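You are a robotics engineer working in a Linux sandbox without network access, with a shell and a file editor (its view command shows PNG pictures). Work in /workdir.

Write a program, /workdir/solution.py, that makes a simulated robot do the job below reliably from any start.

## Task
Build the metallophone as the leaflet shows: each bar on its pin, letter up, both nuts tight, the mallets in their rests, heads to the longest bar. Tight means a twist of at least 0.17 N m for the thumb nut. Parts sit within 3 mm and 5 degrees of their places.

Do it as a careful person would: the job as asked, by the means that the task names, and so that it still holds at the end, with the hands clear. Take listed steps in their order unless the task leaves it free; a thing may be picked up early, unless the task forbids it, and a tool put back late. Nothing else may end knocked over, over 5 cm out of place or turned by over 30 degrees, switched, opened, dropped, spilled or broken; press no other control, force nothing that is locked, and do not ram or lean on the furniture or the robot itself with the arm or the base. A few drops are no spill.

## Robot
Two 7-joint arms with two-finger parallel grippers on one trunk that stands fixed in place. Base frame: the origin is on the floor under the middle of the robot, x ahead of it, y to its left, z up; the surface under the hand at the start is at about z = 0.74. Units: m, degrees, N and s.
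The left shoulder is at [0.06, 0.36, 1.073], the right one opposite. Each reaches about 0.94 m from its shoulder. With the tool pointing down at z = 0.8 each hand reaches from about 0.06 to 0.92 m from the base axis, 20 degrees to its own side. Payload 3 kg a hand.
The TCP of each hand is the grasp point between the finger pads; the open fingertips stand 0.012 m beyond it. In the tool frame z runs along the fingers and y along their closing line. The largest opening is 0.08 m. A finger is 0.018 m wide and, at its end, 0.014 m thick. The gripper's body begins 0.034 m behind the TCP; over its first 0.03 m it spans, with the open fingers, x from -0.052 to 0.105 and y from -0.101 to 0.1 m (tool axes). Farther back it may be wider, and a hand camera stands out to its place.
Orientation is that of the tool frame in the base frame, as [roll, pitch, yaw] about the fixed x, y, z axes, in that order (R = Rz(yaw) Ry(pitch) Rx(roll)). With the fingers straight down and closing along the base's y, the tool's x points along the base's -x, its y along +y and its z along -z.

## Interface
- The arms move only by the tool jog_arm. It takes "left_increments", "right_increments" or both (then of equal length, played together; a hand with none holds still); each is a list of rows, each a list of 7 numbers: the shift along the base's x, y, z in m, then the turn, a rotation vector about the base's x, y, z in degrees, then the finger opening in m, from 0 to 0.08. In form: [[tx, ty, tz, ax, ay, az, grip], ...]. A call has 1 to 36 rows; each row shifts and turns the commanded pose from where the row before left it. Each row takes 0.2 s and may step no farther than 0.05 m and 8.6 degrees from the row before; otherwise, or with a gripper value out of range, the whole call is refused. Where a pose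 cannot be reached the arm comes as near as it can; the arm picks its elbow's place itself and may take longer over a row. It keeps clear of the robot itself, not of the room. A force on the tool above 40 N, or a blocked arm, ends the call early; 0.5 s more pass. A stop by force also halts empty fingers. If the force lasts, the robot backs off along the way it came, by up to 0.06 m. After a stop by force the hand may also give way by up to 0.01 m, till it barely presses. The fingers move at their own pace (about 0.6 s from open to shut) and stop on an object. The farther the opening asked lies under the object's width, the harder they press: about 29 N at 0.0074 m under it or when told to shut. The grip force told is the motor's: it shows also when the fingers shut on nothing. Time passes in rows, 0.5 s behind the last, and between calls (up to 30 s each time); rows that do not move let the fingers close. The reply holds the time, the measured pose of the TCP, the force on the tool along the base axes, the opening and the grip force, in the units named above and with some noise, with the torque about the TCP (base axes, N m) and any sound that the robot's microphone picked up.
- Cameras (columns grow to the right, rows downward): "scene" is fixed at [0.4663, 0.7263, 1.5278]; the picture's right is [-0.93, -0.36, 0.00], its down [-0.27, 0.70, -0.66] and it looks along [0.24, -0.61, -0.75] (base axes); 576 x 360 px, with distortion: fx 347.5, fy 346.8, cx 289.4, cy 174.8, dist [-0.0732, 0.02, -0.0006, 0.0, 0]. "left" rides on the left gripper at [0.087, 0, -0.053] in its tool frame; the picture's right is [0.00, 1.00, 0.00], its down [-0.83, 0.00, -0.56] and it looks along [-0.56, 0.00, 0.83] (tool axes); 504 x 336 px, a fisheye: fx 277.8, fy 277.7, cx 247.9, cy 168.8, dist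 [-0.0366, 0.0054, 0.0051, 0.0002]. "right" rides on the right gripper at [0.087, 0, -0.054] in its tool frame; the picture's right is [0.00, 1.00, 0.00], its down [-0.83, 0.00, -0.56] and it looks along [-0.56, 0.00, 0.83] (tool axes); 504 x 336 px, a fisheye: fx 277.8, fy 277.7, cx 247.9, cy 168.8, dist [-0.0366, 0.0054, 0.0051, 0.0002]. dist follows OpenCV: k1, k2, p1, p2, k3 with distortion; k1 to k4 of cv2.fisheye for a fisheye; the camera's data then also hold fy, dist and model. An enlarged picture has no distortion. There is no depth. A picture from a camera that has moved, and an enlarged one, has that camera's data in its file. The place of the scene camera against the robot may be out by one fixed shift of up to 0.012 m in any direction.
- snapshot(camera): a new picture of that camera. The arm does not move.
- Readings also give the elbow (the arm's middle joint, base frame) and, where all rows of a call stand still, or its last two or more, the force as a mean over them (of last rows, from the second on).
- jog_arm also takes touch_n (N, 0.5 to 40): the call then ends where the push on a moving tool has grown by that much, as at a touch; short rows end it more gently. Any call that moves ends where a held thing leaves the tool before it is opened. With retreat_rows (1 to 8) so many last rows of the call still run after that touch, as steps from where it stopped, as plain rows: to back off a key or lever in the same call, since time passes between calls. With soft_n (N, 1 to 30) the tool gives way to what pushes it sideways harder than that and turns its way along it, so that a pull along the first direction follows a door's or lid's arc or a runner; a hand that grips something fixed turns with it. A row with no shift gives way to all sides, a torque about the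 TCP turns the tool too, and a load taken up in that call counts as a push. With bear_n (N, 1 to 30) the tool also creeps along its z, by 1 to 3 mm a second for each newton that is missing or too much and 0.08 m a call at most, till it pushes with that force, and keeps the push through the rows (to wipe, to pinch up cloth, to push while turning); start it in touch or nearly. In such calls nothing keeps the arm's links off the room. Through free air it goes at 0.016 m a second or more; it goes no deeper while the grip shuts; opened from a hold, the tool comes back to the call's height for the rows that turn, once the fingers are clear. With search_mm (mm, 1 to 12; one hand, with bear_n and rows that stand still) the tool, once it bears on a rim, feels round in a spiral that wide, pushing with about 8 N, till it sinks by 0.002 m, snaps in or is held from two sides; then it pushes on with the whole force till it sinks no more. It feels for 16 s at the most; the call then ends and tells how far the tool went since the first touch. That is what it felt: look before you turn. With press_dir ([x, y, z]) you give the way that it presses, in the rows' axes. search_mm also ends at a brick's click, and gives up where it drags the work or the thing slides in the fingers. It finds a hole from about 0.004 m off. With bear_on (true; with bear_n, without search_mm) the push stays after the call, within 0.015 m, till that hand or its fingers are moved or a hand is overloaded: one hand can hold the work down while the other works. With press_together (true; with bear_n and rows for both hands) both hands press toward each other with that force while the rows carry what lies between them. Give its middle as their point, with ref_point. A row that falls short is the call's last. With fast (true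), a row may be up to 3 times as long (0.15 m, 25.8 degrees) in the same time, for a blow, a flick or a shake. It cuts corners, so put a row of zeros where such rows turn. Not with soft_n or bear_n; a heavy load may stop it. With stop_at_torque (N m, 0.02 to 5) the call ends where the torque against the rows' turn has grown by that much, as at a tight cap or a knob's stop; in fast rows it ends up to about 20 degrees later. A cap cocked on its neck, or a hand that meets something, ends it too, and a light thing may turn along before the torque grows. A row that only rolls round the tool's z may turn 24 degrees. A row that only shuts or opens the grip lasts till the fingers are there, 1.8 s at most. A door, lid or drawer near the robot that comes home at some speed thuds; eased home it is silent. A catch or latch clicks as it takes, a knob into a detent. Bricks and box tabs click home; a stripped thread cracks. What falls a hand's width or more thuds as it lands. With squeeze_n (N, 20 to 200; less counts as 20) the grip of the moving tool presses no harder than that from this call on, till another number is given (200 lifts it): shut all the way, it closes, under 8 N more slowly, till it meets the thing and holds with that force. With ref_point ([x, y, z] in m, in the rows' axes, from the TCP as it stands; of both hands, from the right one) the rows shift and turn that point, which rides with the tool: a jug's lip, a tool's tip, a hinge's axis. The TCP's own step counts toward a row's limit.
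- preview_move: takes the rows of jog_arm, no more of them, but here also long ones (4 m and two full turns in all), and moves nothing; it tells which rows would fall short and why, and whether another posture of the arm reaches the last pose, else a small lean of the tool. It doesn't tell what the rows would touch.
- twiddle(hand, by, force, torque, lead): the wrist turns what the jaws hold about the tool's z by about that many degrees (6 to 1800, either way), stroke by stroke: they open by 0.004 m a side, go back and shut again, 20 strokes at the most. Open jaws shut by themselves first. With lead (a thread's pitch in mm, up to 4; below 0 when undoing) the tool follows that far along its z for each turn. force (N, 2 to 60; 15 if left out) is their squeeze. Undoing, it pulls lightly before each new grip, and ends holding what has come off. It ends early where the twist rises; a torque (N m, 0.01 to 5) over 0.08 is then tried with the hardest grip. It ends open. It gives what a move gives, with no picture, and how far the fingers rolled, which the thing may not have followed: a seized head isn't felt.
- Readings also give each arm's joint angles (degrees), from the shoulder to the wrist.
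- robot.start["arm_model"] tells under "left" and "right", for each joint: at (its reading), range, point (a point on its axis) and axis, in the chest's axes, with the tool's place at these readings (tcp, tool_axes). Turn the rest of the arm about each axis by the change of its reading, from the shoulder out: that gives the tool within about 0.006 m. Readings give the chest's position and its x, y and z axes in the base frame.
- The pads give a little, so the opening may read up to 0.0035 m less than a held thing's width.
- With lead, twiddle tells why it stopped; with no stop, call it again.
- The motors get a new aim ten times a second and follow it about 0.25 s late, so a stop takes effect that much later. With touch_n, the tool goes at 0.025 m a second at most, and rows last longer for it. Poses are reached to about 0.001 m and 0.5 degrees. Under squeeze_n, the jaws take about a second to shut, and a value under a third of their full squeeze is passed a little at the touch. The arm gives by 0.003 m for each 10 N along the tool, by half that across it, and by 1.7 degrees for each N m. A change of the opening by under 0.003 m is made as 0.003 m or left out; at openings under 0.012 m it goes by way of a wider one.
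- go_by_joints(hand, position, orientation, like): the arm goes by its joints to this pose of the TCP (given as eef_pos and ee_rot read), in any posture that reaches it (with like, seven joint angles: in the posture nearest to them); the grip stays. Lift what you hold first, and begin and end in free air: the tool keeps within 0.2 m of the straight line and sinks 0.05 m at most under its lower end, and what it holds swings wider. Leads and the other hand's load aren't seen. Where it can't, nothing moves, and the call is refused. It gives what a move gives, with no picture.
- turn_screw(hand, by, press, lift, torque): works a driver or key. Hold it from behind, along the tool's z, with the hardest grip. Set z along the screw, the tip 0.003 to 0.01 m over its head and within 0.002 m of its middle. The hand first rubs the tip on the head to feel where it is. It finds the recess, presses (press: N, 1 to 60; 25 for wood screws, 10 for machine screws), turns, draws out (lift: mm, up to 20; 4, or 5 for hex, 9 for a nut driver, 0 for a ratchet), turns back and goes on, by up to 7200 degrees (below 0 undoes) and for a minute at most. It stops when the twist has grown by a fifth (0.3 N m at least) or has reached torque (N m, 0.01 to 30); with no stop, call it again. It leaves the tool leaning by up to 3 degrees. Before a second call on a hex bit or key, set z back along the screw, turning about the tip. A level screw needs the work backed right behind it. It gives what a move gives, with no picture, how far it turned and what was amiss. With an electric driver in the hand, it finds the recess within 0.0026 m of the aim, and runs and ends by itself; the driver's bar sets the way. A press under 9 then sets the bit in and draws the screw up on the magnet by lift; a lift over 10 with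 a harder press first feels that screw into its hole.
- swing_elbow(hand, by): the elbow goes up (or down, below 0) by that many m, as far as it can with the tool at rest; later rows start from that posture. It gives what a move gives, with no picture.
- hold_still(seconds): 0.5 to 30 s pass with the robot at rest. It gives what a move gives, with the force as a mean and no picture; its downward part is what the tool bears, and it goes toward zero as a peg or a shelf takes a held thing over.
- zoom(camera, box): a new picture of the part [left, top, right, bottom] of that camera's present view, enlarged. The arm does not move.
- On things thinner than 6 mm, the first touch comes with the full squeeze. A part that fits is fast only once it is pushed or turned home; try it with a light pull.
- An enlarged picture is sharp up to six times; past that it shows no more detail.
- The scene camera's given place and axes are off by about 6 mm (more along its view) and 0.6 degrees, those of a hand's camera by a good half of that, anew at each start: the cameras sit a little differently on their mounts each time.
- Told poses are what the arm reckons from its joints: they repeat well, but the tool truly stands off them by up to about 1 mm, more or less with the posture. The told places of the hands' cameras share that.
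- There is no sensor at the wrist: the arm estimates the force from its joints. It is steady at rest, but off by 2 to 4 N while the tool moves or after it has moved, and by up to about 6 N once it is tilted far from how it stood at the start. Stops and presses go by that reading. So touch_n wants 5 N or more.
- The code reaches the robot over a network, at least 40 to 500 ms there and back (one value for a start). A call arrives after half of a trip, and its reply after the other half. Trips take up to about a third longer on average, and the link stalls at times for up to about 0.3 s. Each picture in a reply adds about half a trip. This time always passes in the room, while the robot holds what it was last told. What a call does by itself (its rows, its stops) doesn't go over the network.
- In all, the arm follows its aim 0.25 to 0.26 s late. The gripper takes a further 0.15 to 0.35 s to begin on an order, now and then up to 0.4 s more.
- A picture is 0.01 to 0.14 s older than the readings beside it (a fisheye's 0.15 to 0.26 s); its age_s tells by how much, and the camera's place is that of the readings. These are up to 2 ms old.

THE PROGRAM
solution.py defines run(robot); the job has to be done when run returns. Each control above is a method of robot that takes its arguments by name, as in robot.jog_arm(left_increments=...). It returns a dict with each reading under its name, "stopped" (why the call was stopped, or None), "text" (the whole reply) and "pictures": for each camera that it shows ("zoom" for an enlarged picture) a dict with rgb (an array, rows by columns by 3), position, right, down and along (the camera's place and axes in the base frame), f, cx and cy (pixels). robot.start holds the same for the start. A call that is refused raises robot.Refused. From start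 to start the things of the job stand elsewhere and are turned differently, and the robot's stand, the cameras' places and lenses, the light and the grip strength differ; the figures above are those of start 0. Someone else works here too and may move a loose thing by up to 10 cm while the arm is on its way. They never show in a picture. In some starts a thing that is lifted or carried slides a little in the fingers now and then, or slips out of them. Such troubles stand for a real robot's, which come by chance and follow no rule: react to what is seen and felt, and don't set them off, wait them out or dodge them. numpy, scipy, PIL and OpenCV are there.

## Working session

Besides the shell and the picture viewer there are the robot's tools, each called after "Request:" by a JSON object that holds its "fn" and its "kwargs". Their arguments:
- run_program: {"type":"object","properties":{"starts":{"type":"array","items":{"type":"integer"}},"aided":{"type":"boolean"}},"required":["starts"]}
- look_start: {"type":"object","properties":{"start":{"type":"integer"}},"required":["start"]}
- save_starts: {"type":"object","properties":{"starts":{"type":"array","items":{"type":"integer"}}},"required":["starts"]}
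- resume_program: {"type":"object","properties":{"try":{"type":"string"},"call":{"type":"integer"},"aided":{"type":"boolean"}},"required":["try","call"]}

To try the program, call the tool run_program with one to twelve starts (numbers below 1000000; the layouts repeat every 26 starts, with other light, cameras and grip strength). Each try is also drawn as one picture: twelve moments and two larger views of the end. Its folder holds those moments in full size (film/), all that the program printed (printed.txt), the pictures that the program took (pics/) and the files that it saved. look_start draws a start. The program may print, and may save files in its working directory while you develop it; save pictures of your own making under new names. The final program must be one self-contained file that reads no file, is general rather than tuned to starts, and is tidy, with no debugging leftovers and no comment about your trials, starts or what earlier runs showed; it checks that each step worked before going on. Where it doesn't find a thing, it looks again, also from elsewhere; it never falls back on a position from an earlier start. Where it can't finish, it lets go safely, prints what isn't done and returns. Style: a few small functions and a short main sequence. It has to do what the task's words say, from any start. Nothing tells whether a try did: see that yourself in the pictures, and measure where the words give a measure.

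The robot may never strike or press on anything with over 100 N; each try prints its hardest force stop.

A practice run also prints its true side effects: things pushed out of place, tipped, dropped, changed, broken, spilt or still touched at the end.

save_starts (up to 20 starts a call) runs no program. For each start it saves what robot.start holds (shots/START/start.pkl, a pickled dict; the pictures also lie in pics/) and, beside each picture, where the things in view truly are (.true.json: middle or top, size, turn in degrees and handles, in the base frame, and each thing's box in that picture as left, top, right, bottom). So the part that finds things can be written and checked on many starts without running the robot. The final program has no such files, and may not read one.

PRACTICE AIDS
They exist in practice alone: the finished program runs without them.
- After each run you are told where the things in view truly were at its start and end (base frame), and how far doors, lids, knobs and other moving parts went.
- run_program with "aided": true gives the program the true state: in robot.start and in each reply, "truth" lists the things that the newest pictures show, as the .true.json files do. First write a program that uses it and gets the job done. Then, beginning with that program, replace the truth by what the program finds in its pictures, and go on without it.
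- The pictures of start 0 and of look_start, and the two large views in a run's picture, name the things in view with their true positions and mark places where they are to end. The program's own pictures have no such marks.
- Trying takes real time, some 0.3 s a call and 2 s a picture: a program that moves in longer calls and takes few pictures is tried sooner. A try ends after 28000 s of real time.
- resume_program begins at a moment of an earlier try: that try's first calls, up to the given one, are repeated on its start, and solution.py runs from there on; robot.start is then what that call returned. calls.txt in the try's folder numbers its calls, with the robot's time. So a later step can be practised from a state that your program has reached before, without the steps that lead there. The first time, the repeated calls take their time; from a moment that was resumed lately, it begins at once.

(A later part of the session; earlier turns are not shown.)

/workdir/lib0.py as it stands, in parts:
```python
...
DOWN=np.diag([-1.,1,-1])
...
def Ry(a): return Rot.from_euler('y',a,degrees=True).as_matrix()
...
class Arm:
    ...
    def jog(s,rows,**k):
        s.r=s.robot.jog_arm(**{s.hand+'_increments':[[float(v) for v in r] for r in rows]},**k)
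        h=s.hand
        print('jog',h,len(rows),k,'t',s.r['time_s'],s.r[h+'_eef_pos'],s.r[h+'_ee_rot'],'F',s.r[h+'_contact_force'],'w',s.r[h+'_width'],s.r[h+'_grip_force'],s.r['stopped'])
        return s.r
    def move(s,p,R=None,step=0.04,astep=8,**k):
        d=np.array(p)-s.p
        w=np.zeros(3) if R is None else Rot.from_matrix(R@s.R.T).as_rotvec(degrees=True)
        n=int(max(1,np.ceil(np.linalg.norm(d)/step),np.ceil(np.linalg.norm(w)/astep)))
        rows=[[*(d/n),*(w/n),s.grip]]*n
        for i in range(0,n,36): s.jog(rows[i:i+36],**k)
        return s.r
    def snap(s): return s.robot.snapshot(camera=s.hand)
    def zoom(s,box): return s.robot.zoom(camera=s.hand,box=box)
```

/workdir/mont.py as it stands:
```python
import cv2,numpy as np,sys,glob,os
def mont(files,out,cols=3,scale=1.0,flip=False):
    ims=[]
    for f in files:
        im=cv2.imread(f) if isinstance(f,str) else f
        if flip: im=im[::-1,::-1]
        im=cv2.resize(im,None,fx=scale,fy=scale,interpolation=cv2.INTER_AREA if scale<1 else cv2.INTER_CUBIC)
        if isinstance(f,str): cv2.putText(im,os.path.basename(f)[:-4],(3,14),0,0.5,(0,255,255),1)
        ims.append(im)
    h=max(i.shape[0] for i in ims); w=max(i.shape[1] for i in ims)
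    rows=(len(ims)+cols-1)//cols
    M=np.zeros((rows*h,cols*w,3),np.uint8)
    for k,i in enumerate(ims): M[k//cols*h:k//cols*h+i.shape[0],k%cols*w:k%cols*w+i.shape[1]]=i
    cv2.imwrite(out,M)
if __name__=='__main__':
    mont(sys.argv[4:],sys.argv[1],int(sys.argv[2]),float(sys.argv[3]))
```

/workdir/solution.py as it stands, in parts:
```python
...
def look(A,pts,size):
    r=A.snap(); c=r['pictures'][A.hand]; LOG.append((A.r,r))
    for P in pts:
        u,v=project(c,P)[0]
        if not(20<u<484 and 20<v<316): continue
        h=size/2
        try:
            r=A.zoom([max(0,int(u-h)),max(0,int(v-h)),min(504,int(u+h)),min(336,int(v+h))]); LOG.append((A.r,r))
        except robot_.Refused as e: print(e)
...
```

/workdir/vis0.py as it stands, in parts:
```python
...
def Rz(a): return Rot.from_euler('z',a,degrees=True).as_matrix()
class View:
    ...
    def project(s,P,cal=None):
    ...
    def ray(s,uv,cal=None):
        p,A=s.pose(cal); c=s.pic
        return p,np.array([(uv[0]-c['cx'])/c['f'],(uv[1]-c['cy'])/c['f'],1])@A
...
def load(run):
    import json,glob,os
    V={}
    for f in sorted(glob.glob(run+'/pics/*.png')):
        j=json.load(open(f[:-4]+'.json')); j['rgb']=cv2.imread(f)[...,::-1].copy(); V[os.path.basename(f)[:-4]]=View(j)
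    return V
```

```bash
cd /workdir; cat > cal1.py <<'E'
from vis0 import *
V=load('runs/006_start19'); cal=np.load('tmp/cal19.npy')
for v in V.values(): v.cal=cal
yaw=np.degrees(np.arctan2(-339.4,35.9)); C=np.array([807.65e-3,85.8e-3,0.74])-Rz(yaw)@[0,0.072,0]
print(yaw,C)
def tri(o,frame=True):
    A=np.zeros((3,3));b=np.zeros(3)
    for k,u,v in o:
        p,d=V[k+'_zoom'].ray((u%504,v%504)); d/=np.linalg.norm(d); M=np.eye(3)-np.outer(d,d); A+=M;b+=M@p
    P=np.linalg.solve(A,b)
    e=[np.linalg.norm(V[k+'_zoom'].project(P)-(u%504,v%504)) for k,u,v in o]
    return np.round(((P-C)@Rz(yaw) if frame else P)*1000,1),np.round(e,1)
if __name__=='__main__':
  for n,o in {
  'fw red front':[('006',1451,201),('032',105,912),('044',367,1380)],
  'fw red back':[('006',1442,246),('032',83,870),('044',335,1386)],
  'fw white front':[('007',62,781),('024',724,414),('043',1470,637)],
  'fw white back':[('007',77,815),('024',767,412),('043',1439,650)],
  'bw white front':[('007',147,897),('024',880,374),('043',1361,694)],
  'bw white back':[('024',947,371),('043',1308,715)],
  'bw red back':[('031',1312,235),('014',277,1192)],
  'bw red front':[('031',1339,301),('014',276,1131),('006',1367,440)],
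  'base red back':[('031',1316,151),('014',267,1205)],
  'base white back':[('007',221,966),('023',289,146)],
  'felt red front':[('006',1361,228),('016',921,1198),('032',172,890)],
  'felt white front':[('007',136,776),('045',740,1093),('005',760,67)],
  'peg0':[('006',1341,253),('016',886,1236),('032',185,878),('044',316,1340)],
  'peg1':[('006',1203,280),('016',714,1266),('032',315,850),('044',272,1257)],
  'peg2':[('006',1071,304),('016',547,1296),('032',448,822),('044',222,1165)],
  'peg8':[('007',158,792),('024',731,360),('045',730,1138)],
  'peg7':[('007',279,770),('024',710,263),('045',821,1311)],
  'peg6':[('007',403,746),('024',685,154),('045',898,1454)],
  'stud1 thread base':[('005',762,276),('023',225,272),('024',945,453),('043',1286,752)],
  'stud1 foot':[('005',817,203),('023',198,172),('024',916,341),('043',1357,755)],
  }.items(): print(n,*tri(o))
  for n,o in {
  'pin tip':[('053',905,269),('057',601,661),('042',657,950),('077',592,1337)],
  'pin foot':[('053',922,253),('057',627,635),('042',662,922),('077',591,1297)],
  'pin2 tip':[('057',754,661),('042',733,940),('077',596,1274)],
  'ball':[('057',783,757),('077',724,1220)],
  'blk':[('052',259,260),('056',400,665),('072',1175,657)],
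  'blk2':[('052',243,306),('056',378,720),('072',1303,657)],
  'blk3':[('052',176,260),('056',298,665),('072',1172,870)],
  }.items(): print(n,*tri(o,False))
E
python3 cal1.py
```

```text
-83.96199642636999 [0.73604943 0.07822646 0.74      ]
fw red front [-184.1  -22.5   46.1] [1.6 1.1 1.2]
fw red back [-185.3  -10.4   45.3] [2.6 1.2 2.5]
fw white front [184.2  11.1  46.4] [2.1 1.  1.5]
fw white back [185.1  23.5  45.6] [2.7 4.1 2.4]
bw white front [184.6  60.9  33.8] [2.1 3.3 2.4]
bw white back [185.   82.   34.7] [2.4 2.5]
bw red back [-185.6   82.3   33.9] [3.5 3.3]
bw red front [-185.9   60.7   33.3] [1.  1.4 2.3]
base red back [-185.6  109.8    9.1] [4.6 3.9]
base white back [186.9 110.4   9.2] [3.7 3.9]
felt red front [-160.4  -18.1   47.2] [1.6 1.3 2.5]
felt white front [159.8  10.7  47.9] [0.4 2.6 1.9]
peg0 [-152.2  -13.2   53.5] [1.6 0.9 0.6 1.7]
peg1 [-114.1   -9.6   53.1] [0.4 1.2 0.4 1.4]
peg2 [-76.   -6.1  53.3] [1.4 1.7 0.8 2.3]
peg8 [152.5  14.6  53.4] [2.1 2.  0.3]
peg7 [114.5  11.5  53. ] [1.3 1.1 0.5]
peg6 [76.6  7.9 52.6] [1.  0.7 0.5]
stud1 thread base [170.6  72.1  77.6] [2.4 3.  2.3 8.8]
stud1 foot [169.5  72.1  36. ] [1.6 1.1 0.6 1.4]
pin tip [899.3 436.4 783.7] [1.9 3.1 1.2 2.6]
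pin foot [899.3 436.8 769.8] [0.5 4.5 1.8 1.8]
pin2 tip [861.4 437.  783.1] [3.1 2.6 3.9]
ball [870.  482.3 759.6] [0.7 0.6]
blk [581.2 429.2 787.9] [3.2 1.8 3.6]
blk2 [580.9 446.3 788.3] [1.2 1.5 0.3]
blk3 [608.7 429.  788.5] [2.1 2.6 0.6]
```

```bash
cd /workdir; cat lib0.py > solution.py; cat >> solution.py <<'E'
def tr(r,n):
    for t in r.get('truth',[]):
        if n in t['name']: print('   TRUE',t['name'],t['centre'],t['yaw'],t['tilt'])
def run(robot):
    L=Arm(robot,'left'); Rr=Arm(robot,'right')
    print(robot.start['truth'][:1])
    Rr.move([0.5,-0.45,1.05])
    C=np.array([0.755,0.057,0.74]); yaw=177
    g=C+Rz(yaw)@[0.005,0.001,0]
    R=Rz(yaw+5.2-180)@DOWN
    L.grip=0.04
    L.move(g+[0,0,0.15],R)
    for i in range(3): L.jog([[0,0,0,0,0,0,L.grip]])
    for i in range(4): L.move(g+[0,0,0.15],R)
    for i in range(3): L.jog([[0.0003,0,0,0,0,0.1,L.grip]])
    for i in range(3): L.jog([[-0.0003,0,0,0,0,-0.1,L.grip]])
    L.snap()
    L.move(g+[0,0,0.07],R)
    L.move(g+[0,0,0.034],R,step=0.01,touch_n=10)
    L.grip=0; L.jog([[0,0,0,0,0,0,0]])
    print(L.r['text'])
    L.snap()
    L.move(g+[0,0,0.06],R,step=0.01)
    r=robot.hold_still(seconds=1); print(r['text'])
    tr(L.snap(),'frame')
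    R2=Rz(93)@R
    L.move([0.74,0.083,0.80],R,step=0.01)
    L.move([0.72,0.083,0.80],R2,step=0.01,astep=4)
    tr(L.snap(),'frame')
    L.move([0.68,0.083,0.80],R2,step=0.01)
    L.move([0.68,0.083,0.77],R2,step=0.005,touch_n=8)
    L.grip=0.04; L.jog([[0,0,0,0,0,0,0.04]])
    L.move([0.68,0.083,0.95],R2)
    tr(L.snap(),'frame')
    L.move([0.6,0.2,1.0],DOWN)
    for w in (0.08,0.04,0.025,0.0):
        L.grip=w; L.jog([[0,0,0,0,0,0,w]]); L.snap()
    robot.snapshot(camera='scene')
    # look at the left fingers with the right camera
    L.grip=0.025
    L.move([0.62,0.0,0.93],DOWN); 
    Rr.move([0.45,-0.2,0.93],Rz(40)@Ry(-40)@DOWN); Rr.snap()
    L.move([0.62,0.0,0.93],Rz(40)@DOWN); Rr.snap(); Rr.zoom([190,110,310,230])
    L.move([0.62,0.0,0.93],Rz(-50)@DOWN); Rr.snap(); Rr.zoom([190,110,310,230])
E
```

```text
(no output)
```

Request:
{"fn": "run_program", "kwargs": {"starts": [0], "aided": true}}

```text
start 0: the program ran to its end; ended at 73 s after 50 calls; force stops 0; side effects: none; picture: runs/007_start0/film.png
truly, at the start (base frame, m): metallophone frame middle [0.755, 0.057, 0.784], turned 177.0 degrees; pin rail middle [0.765, 0.438, 0.77], turned 0.0 degrees; keeper strip middle [0.748, -0.272, 0.759], turned 1.0 degrees; red tone bar middle [0.838, -0.159, 0.757], turned -89.0 degrees; orange tone bar middle [0.673, 0.385, 0.757], turned -90.0 degrees; yellow tone bar middle [0.858, 0.327, 0.757], turned -90.0 degrees; green tone bar middle [0.654, -0.222, 0.757], turned -89.0 degrees; teal tone bar middle [0.858, 0.385, 0.757], turned -90.0 degrees; blue tone bar middle [0.653, -0.164, 0.757], turned -89.0 degrees; purple tone bar middle [0.673, 0.327, 0.757], turned -90.0 degrees; white tone bar middle [0.839, -0.217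, 0.757], turned -89.0 degrees; mallet middle [0.765, 0.483, 0.758], turned 180.0 degrees; mallet middle [0.749, -0.318, 0.758], turned -179.0 degrees; thumb nut middle [0.608, 0.481, 0.751], turned 180.0 degrees; thumb nut middle [0.755, -0.22, 0.751], turned -146.0 degrees; keeper tray middle [0.747, -0.237, 0.749], turned -89.0 degrees
truly, at the end (base frame, m): metallophone frame middle [0.678, 0.088, 0.784], turned -90.0 degrees; pin rail middle [0.765, 0.438, 0.77], turned 0.0 degrees; keeper strip middle [0.748, -0.272, 0.759], turned 1.0 degrees; red tone bar middle [0.838, -0.159, 0.757], turned -89.0 degrees; orange tone bar middle [0.673, 0.385, 0.757], turned -90.0 degrees; yellow tone bar middle [0.858, 0.327, 0.757], turned -90.0 degrees; green tone bar middle [0.654, -0.222, 0.757], turned -89.0 degrees; teal tone bar middle [0.858, 0.385, 0.757], turned -90.0 degrees; blue tone bar middle [0.653, -0.164, 0.757], turned -89.0 degrees; purple tone bar middle [0.673, 0.327, 0.757], turned -90.0 degrees; white tone bar middle [0.839, -0.217, 0.757], turned -89.0 degrees; mallet middle [0.765, 0.483, 0.758], turned 180.0 degrees; mallet middle [0.749, -0.318, 0.758], turned -179.0 degrees; thumb nut middle [0.608, 0.481, 0.751], turned 180.0 degrees; thumb nut middle [0.755, -0.22, 0.751], turned -146.0 degrees; keeper tray middle [0.747, -0.237, 0.749], turned -89.0 degrees
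3]
left_width: 0.0141
left_grip_force: 29.4
left_joint angles: [20.6, 57.6, 4.5, 69.8, -4.5, 53.0, 28.4]
left_elbow: [0.349, 0.245, 1.173]
right_eef_pos: [0.5006, -0.4495, 1.0501]
right_ee_rot: [180.0, 0.0, -179.9]
right_contact_force: [0.4, 0.5, -2.1]
right_mean force: [0.42, 0.43, -2.06]
right_torque: [-0.23, -0.12, 0.1]
right_width: 0.0802
right_grip_force: 0.1
right_joint angles: [-1.8, -15.7, -9.3, 138.9, -3.0, 56.6, -9.2]
right_elbow: [0.053, -0.3731, 1.399]
chest position: [0.0002, -0.0, 1.0731]
chest axes: [[1.0, 0.0, -0.0002], [0.0, 1.0, 0.0], [0.0002, 0.0, 1.0]]
   TRUE metallophone frame [0.755, 0.058, 0.81] 177.0 0
jog left 3 {} t 31.2 [0.74, 0.0826, 0.8011] [-179.9, 0.1, -177.6] F [-0.5, -0.5, -8.1] w 0.0141 28.7 None
jog left 24 {} t 37.0 [0.7207, 0.0828, 0.8009] [-179.9, -0.1, -85.0] F [-0.4, -0.7, -7.9] w 0.0141 28.8 None
   TRUE metallophone frame [0.719, 0.087, 0.811] -90.0 0
jog left 5 {} t 39.5 [0.6804, 0.0822, 0.7998] [179.9, 0.4, -84.4] F [-0.7, -0.4, -8.1] w 0.0141 29.1 None
jog left 6 {'touch_n': 8} t 42.0 [0.6798, 0.0829, 0.7736] [179.9, -0.2, -84.8] F [-0.3, -0.3, -6.7] w 0.0141 28.9 stopped in row 6 (left hand): the force on the tool changed by as much as was asked; the commanded pose now lies on the row's line, as far along as the tool got
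jog left 1 {} t 43.5 [0.6798, 0.0828, 0.7738] [179.9, -0.2, -84.8] F [-0.5, 0.1, 0.0] w 0.0399 0.0 None
jog left 5 {} t 45.5 [0.6796, 0.0837, 0.9494] [-179.7, -0.1, -84.8] F [-0.7, -0.4, 0.7] w 0.0399 0.0 None
   TRUE metallophone frame [0.678, 0.088, 0.784] -90.0 0
jog left 12 {} t 49.4 [0.6005, 0.1996, 0.9998] [179.8, 0.3, 179.9] F [-1.4, 0.3, 0.1] w 0.0399 0.0 None
jog left 1 {} t 51.3 [0.6006, 0.1996, 0.9998] [179.8, 0.2, -179.9] F [-1.3, 0.3, 0.0] w 0.0798 0.1 None
jog left 1 {} t 53.9 [0.6006, 0.1996, 0.9998] [179.8, 0.2, -179.9] F [-1.3, 0.3, -0.1] w 0.0399 0.0 None
jog left 1 {} t 55.9 [0.6006, 0.1996, 0.9998] [179.8, 0.2, -179.9] F [-1.4, 0.3, -0.1] w 0.0251 0.1 None
jog left 1 {} t 57.9 [0.6006, 0.1996, 0.9998] [179.8, 0.2, -179.9] F [-1.5, 0.2, -0.1] w 0.0 23.0 None
jog left 6 {} t 61.1 [0.6198, -0.0006, 0.9304] [179.9, 0.2, 179.9] F [-1.4, 0.2, -0.1] w 0.0251 0.1 None
jog right 8 {} t 64.0 [0.4504, -0.2007, 0.9293] [-179.7, 39.8, -140.0] F [-0.7, 1.6, 0.2] w 0.0802 0.0 None
jog left 6 {} t 66.7 [0.62, 0.0003, 0.9295] [-179.8, -0.3, -139.7] F [-1.0, -0.2, 0.5] w 0.0251 0.1 None
jog left 12 {} t 71.1 [0.6202, -0.0001, 0.93] [-179.9, -0.1, 129.4] F [-1.3, -0.7, 1.3] w 0.0251 0.1 None
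```

```bash
cd /workdir; grep -E "^jog|TRUE|mean|left_torque|^\[" runs/007_start0/printed.txt | head -30 | cut -c1-200; P=runs/007_start0/pics; python3 mont.py tmp/a.png 4 0.8 $(ls $P/*.png | grep -v 000_)
```

```text
[{'name': 'metallophone frame', 'centre': [0.755, 0.057, 0.784], 'size': [0.37, 0.22, 0.089], 'yaw': 177.0, 'tilt': 0, 'foot_top_z': [0.74, 0.829]}]
jog right 6 {} t 2.0 [0.5004, -0.4491, 1.0501] [179.9, 0.1, -179.8] F [-0.1, 0.7, -1.2] w 0.0802 0.2 None
jog left 7 {} t 4.3 [0.7495, 0.0566, 0.8902] [179.8, 0.0, -177.8] F [-1.2, -0.8, 1.0] w 0.0399 0.0 None
jog left 1 {} t 5.3 [0.7495, 0.0569, 0.8897] [179.9, 0.1, -177.8] F [-0.8, -0.8, 0.8] w 0.0399 0.1 None
jog left 1 {} t 6.5 [0.7495, 0.0569, 0.8897] [179.9, 0.1, -177.8] F [-0.9, -0.8, 0.8] w 0.0399 0.0 None
jog left 1 {} t 7.6 [0.7495, 0.0569, 0.8897] [179.9, 0.1, -177.8] F [-0.9, -0.7, 0.7] w 0.0399 0.1 None
jog left 1 {} t 8.7 [0.7503, 0.0558, 0.8899] [179.9, 0.1, -177.8] F [-1.0, -0.5, 0.9] w 0.0399 0.0 None
jog left 1 {} t 9.8 [0.7503, 0.0559, 0.8898] [-179.9, -0.4, -177.8] F [-1.1, -0.7, 0.7] w 0.0399 0.0 None
jog left 1 {} t 10.9 [0.7498, 0.0567, 0.8894] [179.9, 0.1, -177.8] F [-0.7, -0.7, 1.0] w 0.0399 0.0 None
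jog left 1 {} t 12.1 [0.7497, 0.0565, 0.8909] [179.9, 0.1, -177.8] F [-0.6, -0.9, 0.8] w 0.0399 0.1 None
jog left 1 {} t 13.1 [0.7497, 0.0566, 0.8907] [179.9, 0.1, -177.8] F [-0.7, -1.0, 0.9] w 0.0399 0.1 None
jog left 1 {} t 14.3 [0.7513, 0.0561, 0.8908] [179.9, 0.1, -177.8] F [-0.7, -0.7, 0.7] w 0.0399 0.0 None
jog left 1 {} t 15.4 [0.7513, 0.0562, 0.8908] [179.9, 0.1, -177.8] F [-0.7, -0.7, 0.7] w 0.0399 0.0 None
jog left 1 {} t 16.5 [0.7513, 0.0562, 0.8908] [179.9, 0.1, -177.8] F [-0.8, -0.8, 0.7] w 0.0399 0.1 None
jog left 1 {} t 17.6 [0.7513, 0.0562, 0.8908] [179.9, 0.1, -177.8] F [-0.8, -0.7, 0.8] w 0.0399 0.1 None
jog left 1 {} t 18.7 [0.7498, 0.0566, 0.8904] [179.9, 0.1, -177.8] F [-0.4, -0.6, 0.6] w 0.0399 0.0 None
jog left 3 {} t 20.8 [0.7507, 0.0555, 0.8109] [-179.7, 0.2, -177.8] F [0.3, -0.5, -0.3] w 0.0399 0.1 None
jog left 4 {'touch_n': 10} t 23.1 [0.7494, 0.0564, 0.7739] [179.8, -0.1, -177.8] F [-0.8, 0.2, 0.6] w 0.0399 0.1 None
jog left 1 {} t 24.7 [0.7494, 0.0564, 0.7738] [179.9, -0.1, -178.1] F [-1.3, 0.0, 0.2] w 0.0141 28.5 None
left_mean force: [-0.99, 0.21, 0.37]
left_torque: [0.02, -0.07, -0.07]
right_mean force: [0.5, 0.41, -1.53]
jog left 3 {} t 26.9 [0.7502, 0.0571, 0.7985] [179.8, -0.3, -177.7] F [-0.2, -0.8, -7.9] w 0.0141 29.1 None
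left_mean force: [-0.37, -0.69, -8.22]
left_torque: [0.17, -0.14, 0.03]
right_mean force: [0.42, 0.43, -2.06]
   TRUE metallophone frame [0.755, 0.058, 0.81] 177.0 0
jog left 3 {} t 31.2 [0.74, 0.0826, 0.8011] [-179.9, 0.1, -177.6] F [-0.5, -0.5, -8.1] w 0.0141 28.7 None
jog left 24 {} t 37.0 [0.7207, 0.0828, 0.8009] [-179.9, -0.1, -85.0] F [-0.4, -0.7, -7.9] w 0.0141 28.8 None
   TRUE metallophone frame [0.719, 0.087, 0.811] -90.0 0
```

View /workdir/tmp/a.png

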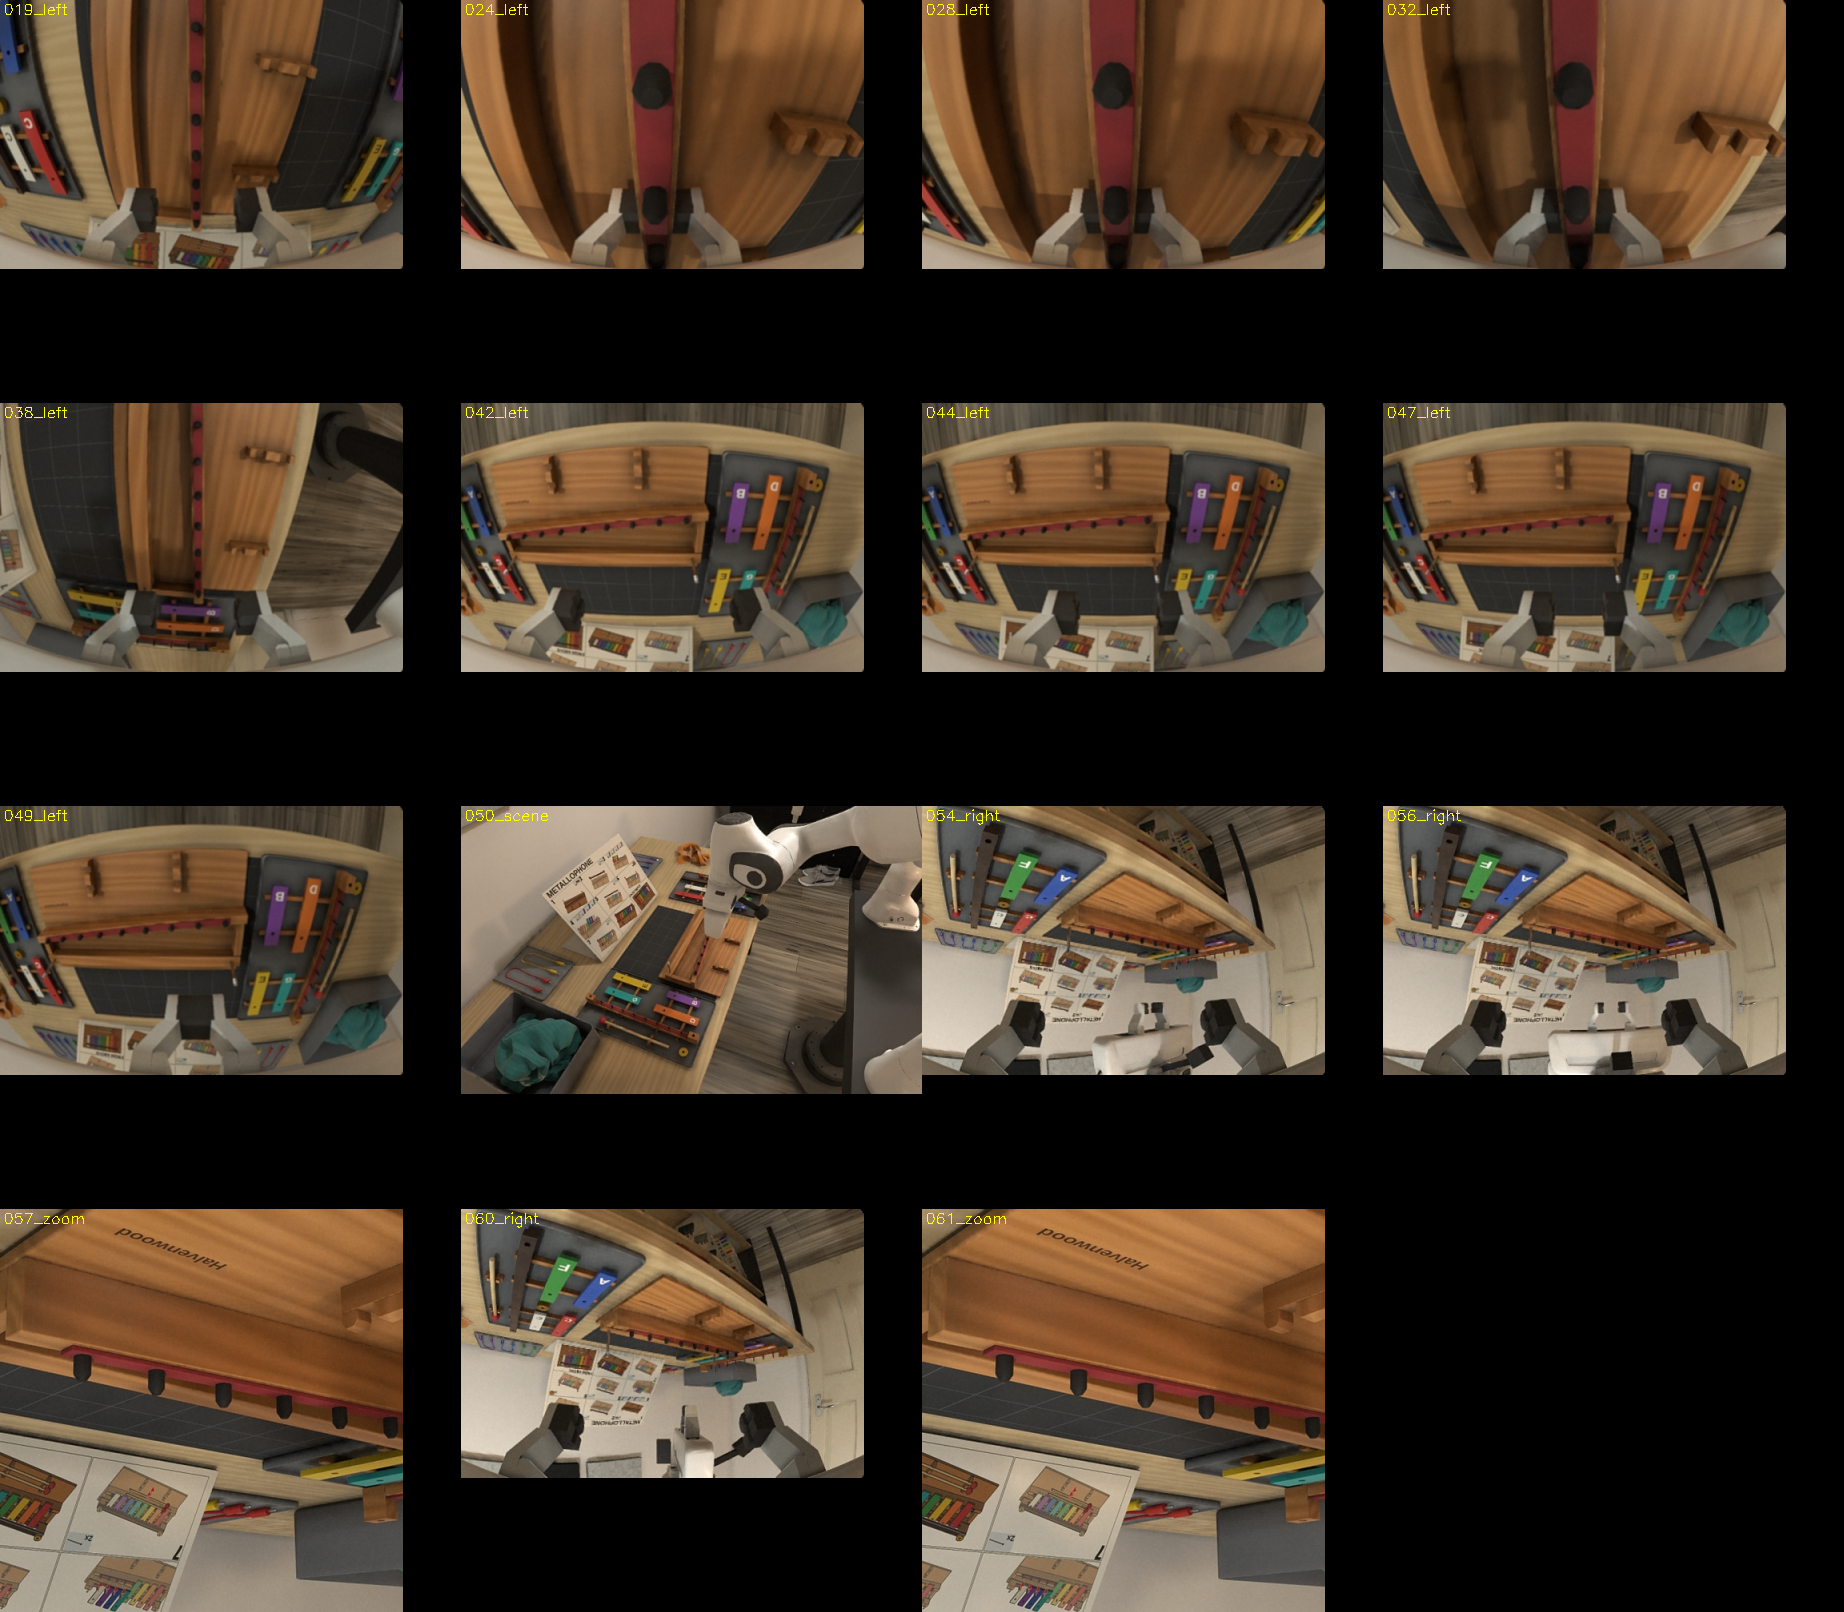

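```bash
cd /workdir; cat lib0.py > solution.py; cat >> solution.py <<'E'
def run(robot):
    L=Arm(robot,'left'); Rr=Arm(robot,'right')
    Rr.move([0.5,-0.45,1.05])
    L.move([0.70,0.2,0.92],Rz(-90)@DOWN)
    L.move([0.70,0.2,0.90],Rz(-179)@DOWN)
    log=[]; cmd=np.zeros(6)
    def J(rows,tag,**k):
        r=robot.jog_arm(left_increments=[[float(v) for v in x]+[0.08] for x in rows],**k)
        cmd[:]+=np.sum(rows,0)
        log.append((tag,cmd.copy(),r['left_eef_pos'],r['left_ee_rot'],r['left_joint angles'],r['left_elbow'],r['left_contact_force']))
    Z=np.zeros(6)
    for ax,st in ((0,2e-4),(1,2e-4),(2,2e-4),(5,0.1)):
        for sg in (1,-1):
            for i in range(16):
                d=Z.copy(); d[ax]=sg*st; J([d],f'ax{ax}')
    up=np.array([0,0,0.01,0,0,0])
    for i in range(8):
        J([up,up],'up'); J([-up,-up],'down')
    for i in range(6):
        J([up,up],'up'); J([-up/5]*10,'slowdown')
    for i in range(20): J([-up/10],'creep')
    for i in range(3):
        J([Z]*10,'still')
    for i in range(6):
        J([up,up],'up'); J([-up,-up],'touchdown',touch_n=10)
    for i in range(6):
        J([up,up],'up'); J([-up/2]*4,'softdown',soft_n=10)
    pickle.dump(log,open('log.pkl','wb'))
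E
```

```text
(no output)
```

Request:
{"fn": "run_program", "kwargs": {"starts": [0]}}

```text
start 0: the program ran to its end; ended at 264 s after 206 calls; force stops 0; side effects: none; picture: runs/008_start0/film.png
truly, at the start (base frame, m): metallophone frame middle [0.755, 0.057, 0.784], turned 177.0 degrees; pin rail middle [0.765, 0.438, 0.77], turned 0.0 degrees; keeper strip middle [0.748, -0.272, 0.759], turned 1.0 degrees; red tone bar middle [0.838, -0.159, 0.757], turned -89.0 degrees; orange tone bar middle [0.673, 0.385, 0.757], turned -90.0 degrees; yellow tone bar middle [0.858, 0.327, 0.757], turned -90.0 degrees; green tone bar middle [0.654, -0.222, 0.757], turned -89.0 degrees; teal tone bar middle [0.858, 0.385, 0.757], turned -90.0 degrees; blue tone bar middle [0.653, -0.164, 0.757], turned -89.0 degrees; purple tone bar middle [0.673, 0.327, 0.757], turned -90.0 degrees; white tone bar middle [0.839, -0.217, 0.757], turned -89.0 degrees; mallet middle [0.765, 0.483, 0.758], turned 180.0 degrees; mallet middle [0.749, -0.318, 0.758], turned -179.0 degrees; thumb nut middle [0.608, 0.481, 0.751], turned 180.0 degrees; thumb nut middle [0.755, -0.22, 0.751], turned -146.0 degrees; keeper tray middle [0.747, -0.237, 0.749], turned -89.0 degrees
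truly, at the end (base frame, m): metallophone frame middle [0.755, 0.057, 0.784], turned 177.0 degrees; pin rail middle [0.765, 0.438, 0.77], turned 0.0 degrees; keeper strip middle [0.748, -0.272, 0.759], turned 1.0 degrees; red tone bar middle [0.838, -0.159, 0.757], turned -89.0 degrees; orange tone bar middle [0.673, 0.385, 0.757], turned -90.0 degrees; yellow tone bar middle [0.858, 0.327, 0.757], turned -90.0 degrees; green tone bar middle [0.654, -0.222, 0.757], turned -89.0 degrees; teal tone bar middle [0.858, 0.385, 0.757], turned -90.0 degrees; blue tone bar middle [0.653, -0.164, 0.757], turned -89.0 degrees; purple tone bar middle [0.673, 0.327, 0.757], turned -90.0 degrees; white tone bar middle [0.839, -0.217, 0.757], turned -89.0 degrees; mallet middle [0.765, 0.483, 0.758], turned 180.0 degrees; mallet middle [0.749, -0.318, 0.758], turned -179.0 degrees; thumb nut middle [0.608, 0.481, 0.751], turned 180.0 degrees; thumb nut middle [0.755, -0.22, 0.751], turned -146.0 degrees; pin rail tray middle [0.765, 0.403, 0.749], turned -90.0 degrees
jog right 6 {} t 2.0 [0.5004, -0.4491, 1.0501] [179.9, 0.1, -179.8] F [-0.1, 0.7, -1.2] w 0.0802 0.2 None
jog left 12 {} t 5.4 [0.6993, 0.2009, 0.92] [179.9, 0.1, 89.9] F [-0.4, -0.3, -1.0] w 0.0802 0.0 None
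jog left 12 {} t 8.7 [0.7008, 0.2, 0.8995] [-179.8, -0.1, 1.1] F [-1.0, 1.4, -0.3] w 0.0802 0.1 None
```

```bash
cd /workdir; python3 -c "
import pickle,numpy as np,cv2
log=pickle.load(open('runs/008_start0/log.pkl','rb'))
C=np.array([l[1] for l in log]); P=np.array([l[2] for l in log]); R=np.array([l[3] for l in log]); R[:,0]=R[:,0]%360-180
E=np.c_[(P-C[:,:3]-[0.7,0.2,0.9])*1000,R[:,0],R[:,1],R[:,2]-1-C[:,5]]
im=np.full((900,1700,3),255,np.uint8)
for a in range(6):
    y0=75+a*150; s=45 if a<3 else 130
    cv2.line(im,(0,y0),(1700,y0),(180,180,180)); 
    for d in (-1,1): cv2.line(im,(0,int(y0+d*s*(1 if a<3 else .3))),(1700,int(y0+d*s*(1 if a<3 else .3))),(225,225,225))
    cv2.putText(im,'x y z roll pitch yaw'.split()[a],(2,y0-55),0,.5,(0,0,0))
    pts=np.c_[20+np.arange(len(E))*8,y0-E[:,a]*s].astype(np.int32)
    cv2.polylines(im,[pts],False,(200,0,0))
    for p in pts: cv2.circle(im,tuple(map(int,p)),2,(0,0,200),-1)
last=None
for i,l in enumerate(log):
    if l[0]!=last and l[0]!='up':
        cv2.line(im,(20+i*8,0),(20+i*8,900),(0,160,0)); cv2.putText(im,l[0],(22+i*8,12),0,.4,(0,0,0)); last=l[0]
cv2.imwrite('tmp/a.png',im)
"
```

```text
(no output)
```

View /workdir/tmp/a.png

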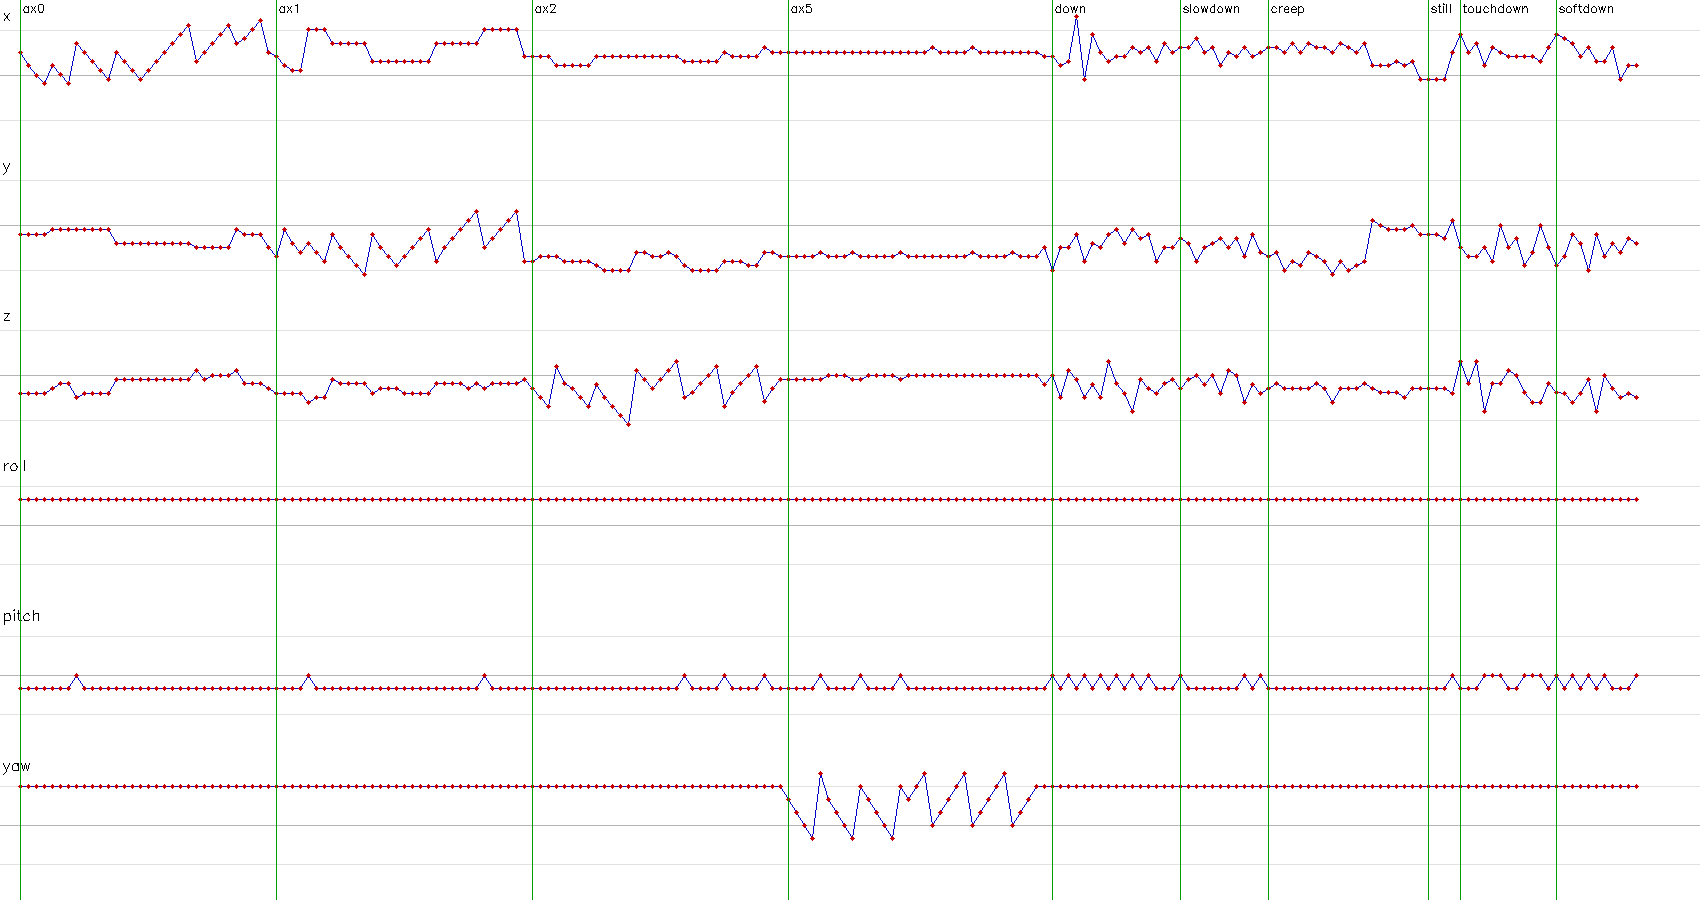

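```bash
cd /workdir; cat > truth.py <<'E'
import json,pickle,numpy as np
def truth(i):
    T={}
    for c in ('scene','left','right'):
        for t in json.load(open(f'/workdir/shots/{i}/pics/000_{c}.true.json'))['things']:
            T[(t['name'],tuple(t['centre']))]=t
    return list(T.values())
E
python3 - <<'E'
from vis0 import *
from truth import *
S={}
for i in range(26):
    s=pickle.load(open(f'shots/{i}/start.pkl','rb')); T=truth(i)
    for cam in ('left','right'):
        v=View(s['pictures'][cam])
        def samp(n,P):
            u,w=v.project(np.array(P))
            if 60<u<444 and 10<w<215 and np.linalg.norm(P-v.p0)<0.52:
                S.setdefault(n,[]).append((i,cam,np.median(v.rgb[int(w)-0:int(w)+2,int(u)-0:int(u)+2].reshape(-1,3),0)))
        for t in T:
            c=np.array(t['centre']); R=Rz(t['yaw']); n=t['name']
            if 'bar' in n: samp(n.split()[0],c+[0,0,.003])
            if n=='keeper strip': samp('strip',c+[0,0,.005]); samp('table',c+[0,-0.12,-.019]); samp('tray',c+[0,0.11,-.014])
            if n=='pin rail' and i!=13: samp('tray',c+[0,-0.11,-.025]); samp('felt',c+R@[-.076,0,-.002])
            if 'frame' in n: samp('wood',c+R@[0,-.07,-.035]); samp('wood',c+R@[-.13,-.07,-.035])
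            if 'nut' in n: samp('nut',c+[0.008,0,.006])
im=np.full((900,1100,3),255,np.uint8)
def xy(c):
    c=c+4.; return int(450+np.log(c[0]/c[1])*330),int(300-np.log(c[2]/c[1])*330)
for n,L in S.items():
    A=np.array([l[2] for l in L]); hsv=cv2.cvtColor((A[None]/255).astype(np.float32),cv2.COLOR_RGB2HSV)[0]
    h=(hsv[:,0]+30)%360-30
    print(n,len(L),'rgb',np.median(A,0),'hue',np.percentile(h,[0,10,50,90,100]).round(),'sat',np.percentile(hsv[:,1],[0,10,50,90,100]).round(2),'val',np.percentile(hsv[:,2],[0,50,100]).round(2))
    for c in A: cv2.circle(im,xy(c),4,tuple(map(float,c[::-1])),-1)
    cv2.putText(im,n,xy(np.median(A,0)),0,.6,(0,0,0),1)
cv2.line(im,(450,0),(450,900),(200,200,200));cv2.line(im,(0,300),(1100,300),(200,200,200))
cv2.imwrite('tmp/a.png',im)
E
python3 mont.py tmp/b.png 5 0.7 shots/{2,3,4,5,7,8,9,12,13,14,16,17,20,23,25}/pics/000_right.png
```

```text
wood 41 rgb [143.   92.5  54. ] hue [24. 26. 28. 29. 30.] sat [0.51 0.56 0.62 0.66 0.68] val [0.42 0.56 0.77]
tray 33 rgb [71.5 69.  67.5] hue [  0.  13.  86. 227. 270.] sat [0.01 0.02 0.06 0.14 0.2 ] val [0.24 0.28 0.42]
felt 21 rgb [79.5 33.5 31. ] hue [-3. -1.  5. 10. 24.] sat [0.46 0.48 0.62 0.69 0.73] val [0.2  0.31 0.44]
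orange 24 rgb [153.25  82.    36.  ] hue [21. 22. 23. 24. 25.] sat [0.71 0.74 0.77 0.8  0.81] val [0.5  0.6  0.85]
blue 29 rgb [ 44.5  66.5 120.5] hue [220. 221. 223. 225. 225.] sat [0.57 0.58 0.64 0.67 0.69] val [0.35 0.47 0.71]
purple 24 rgb [ 90.75  55.75 115.5 ] hue [268. 272. 277. 288. 298.] sat [0.44 0.47 0.52 0.55 0.55] val [0.31 0.45 0.68]
strip 16 rgb [58.75 48.5  41.  ] hue [ 3. 13. 22. 28. 32.] sat [0.18 0.27 0.31 0.38 0.4 ] val [0.18 0.23 0.29]
table 17 rgb [178.  158.5 124. ] hue [33. 34. 39. 42. 45.] sat [0.23 0.28 0.34 0.37 0.39] val [0.56 0.7  0.89]
green 26 rgb [ 57.25 121.    59.  ] hue [113. 115. 119. 124. 126.] sat [0.5  0.51 0.54 0.57 0.59] val [0.35 0.47 0.63]
nut 45 rgb [119.5  93.   36. ] hue [32. 37. 40. 44. 60.] sat [0.1  0.31 0.71 0.78 0.8 ] val [0.14 0.47 0.72]
teal 4 rgb [ 44.75 114.25 109.25] hue [170. 172. 176. 178. 178.] sat [0.56 0.57 0.61 0.65 0.67] val [0.37 0.45 0.49]
yellow 4 rgb [170.75 135.5   34.25] hue [42. 43. 47. 47. 47.] sat [0.78 0.78 0.8  0.8  0.8 ] val [0.57 0.67 0.7 ]
red 1 rgb [137.  41.  38.] hue [2. 2. 2. 2. 2.] sat [0.72 0.72 0.72 0.72 0.72] val [0.54 0.54 0.54]
white 1 rgb [164.  149.  134.5] hue [29. 29. 29. 29. 29.] sat [0.18 0.18 0.18 0.18 0.18] val [0.64 0.64 0.64]
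```

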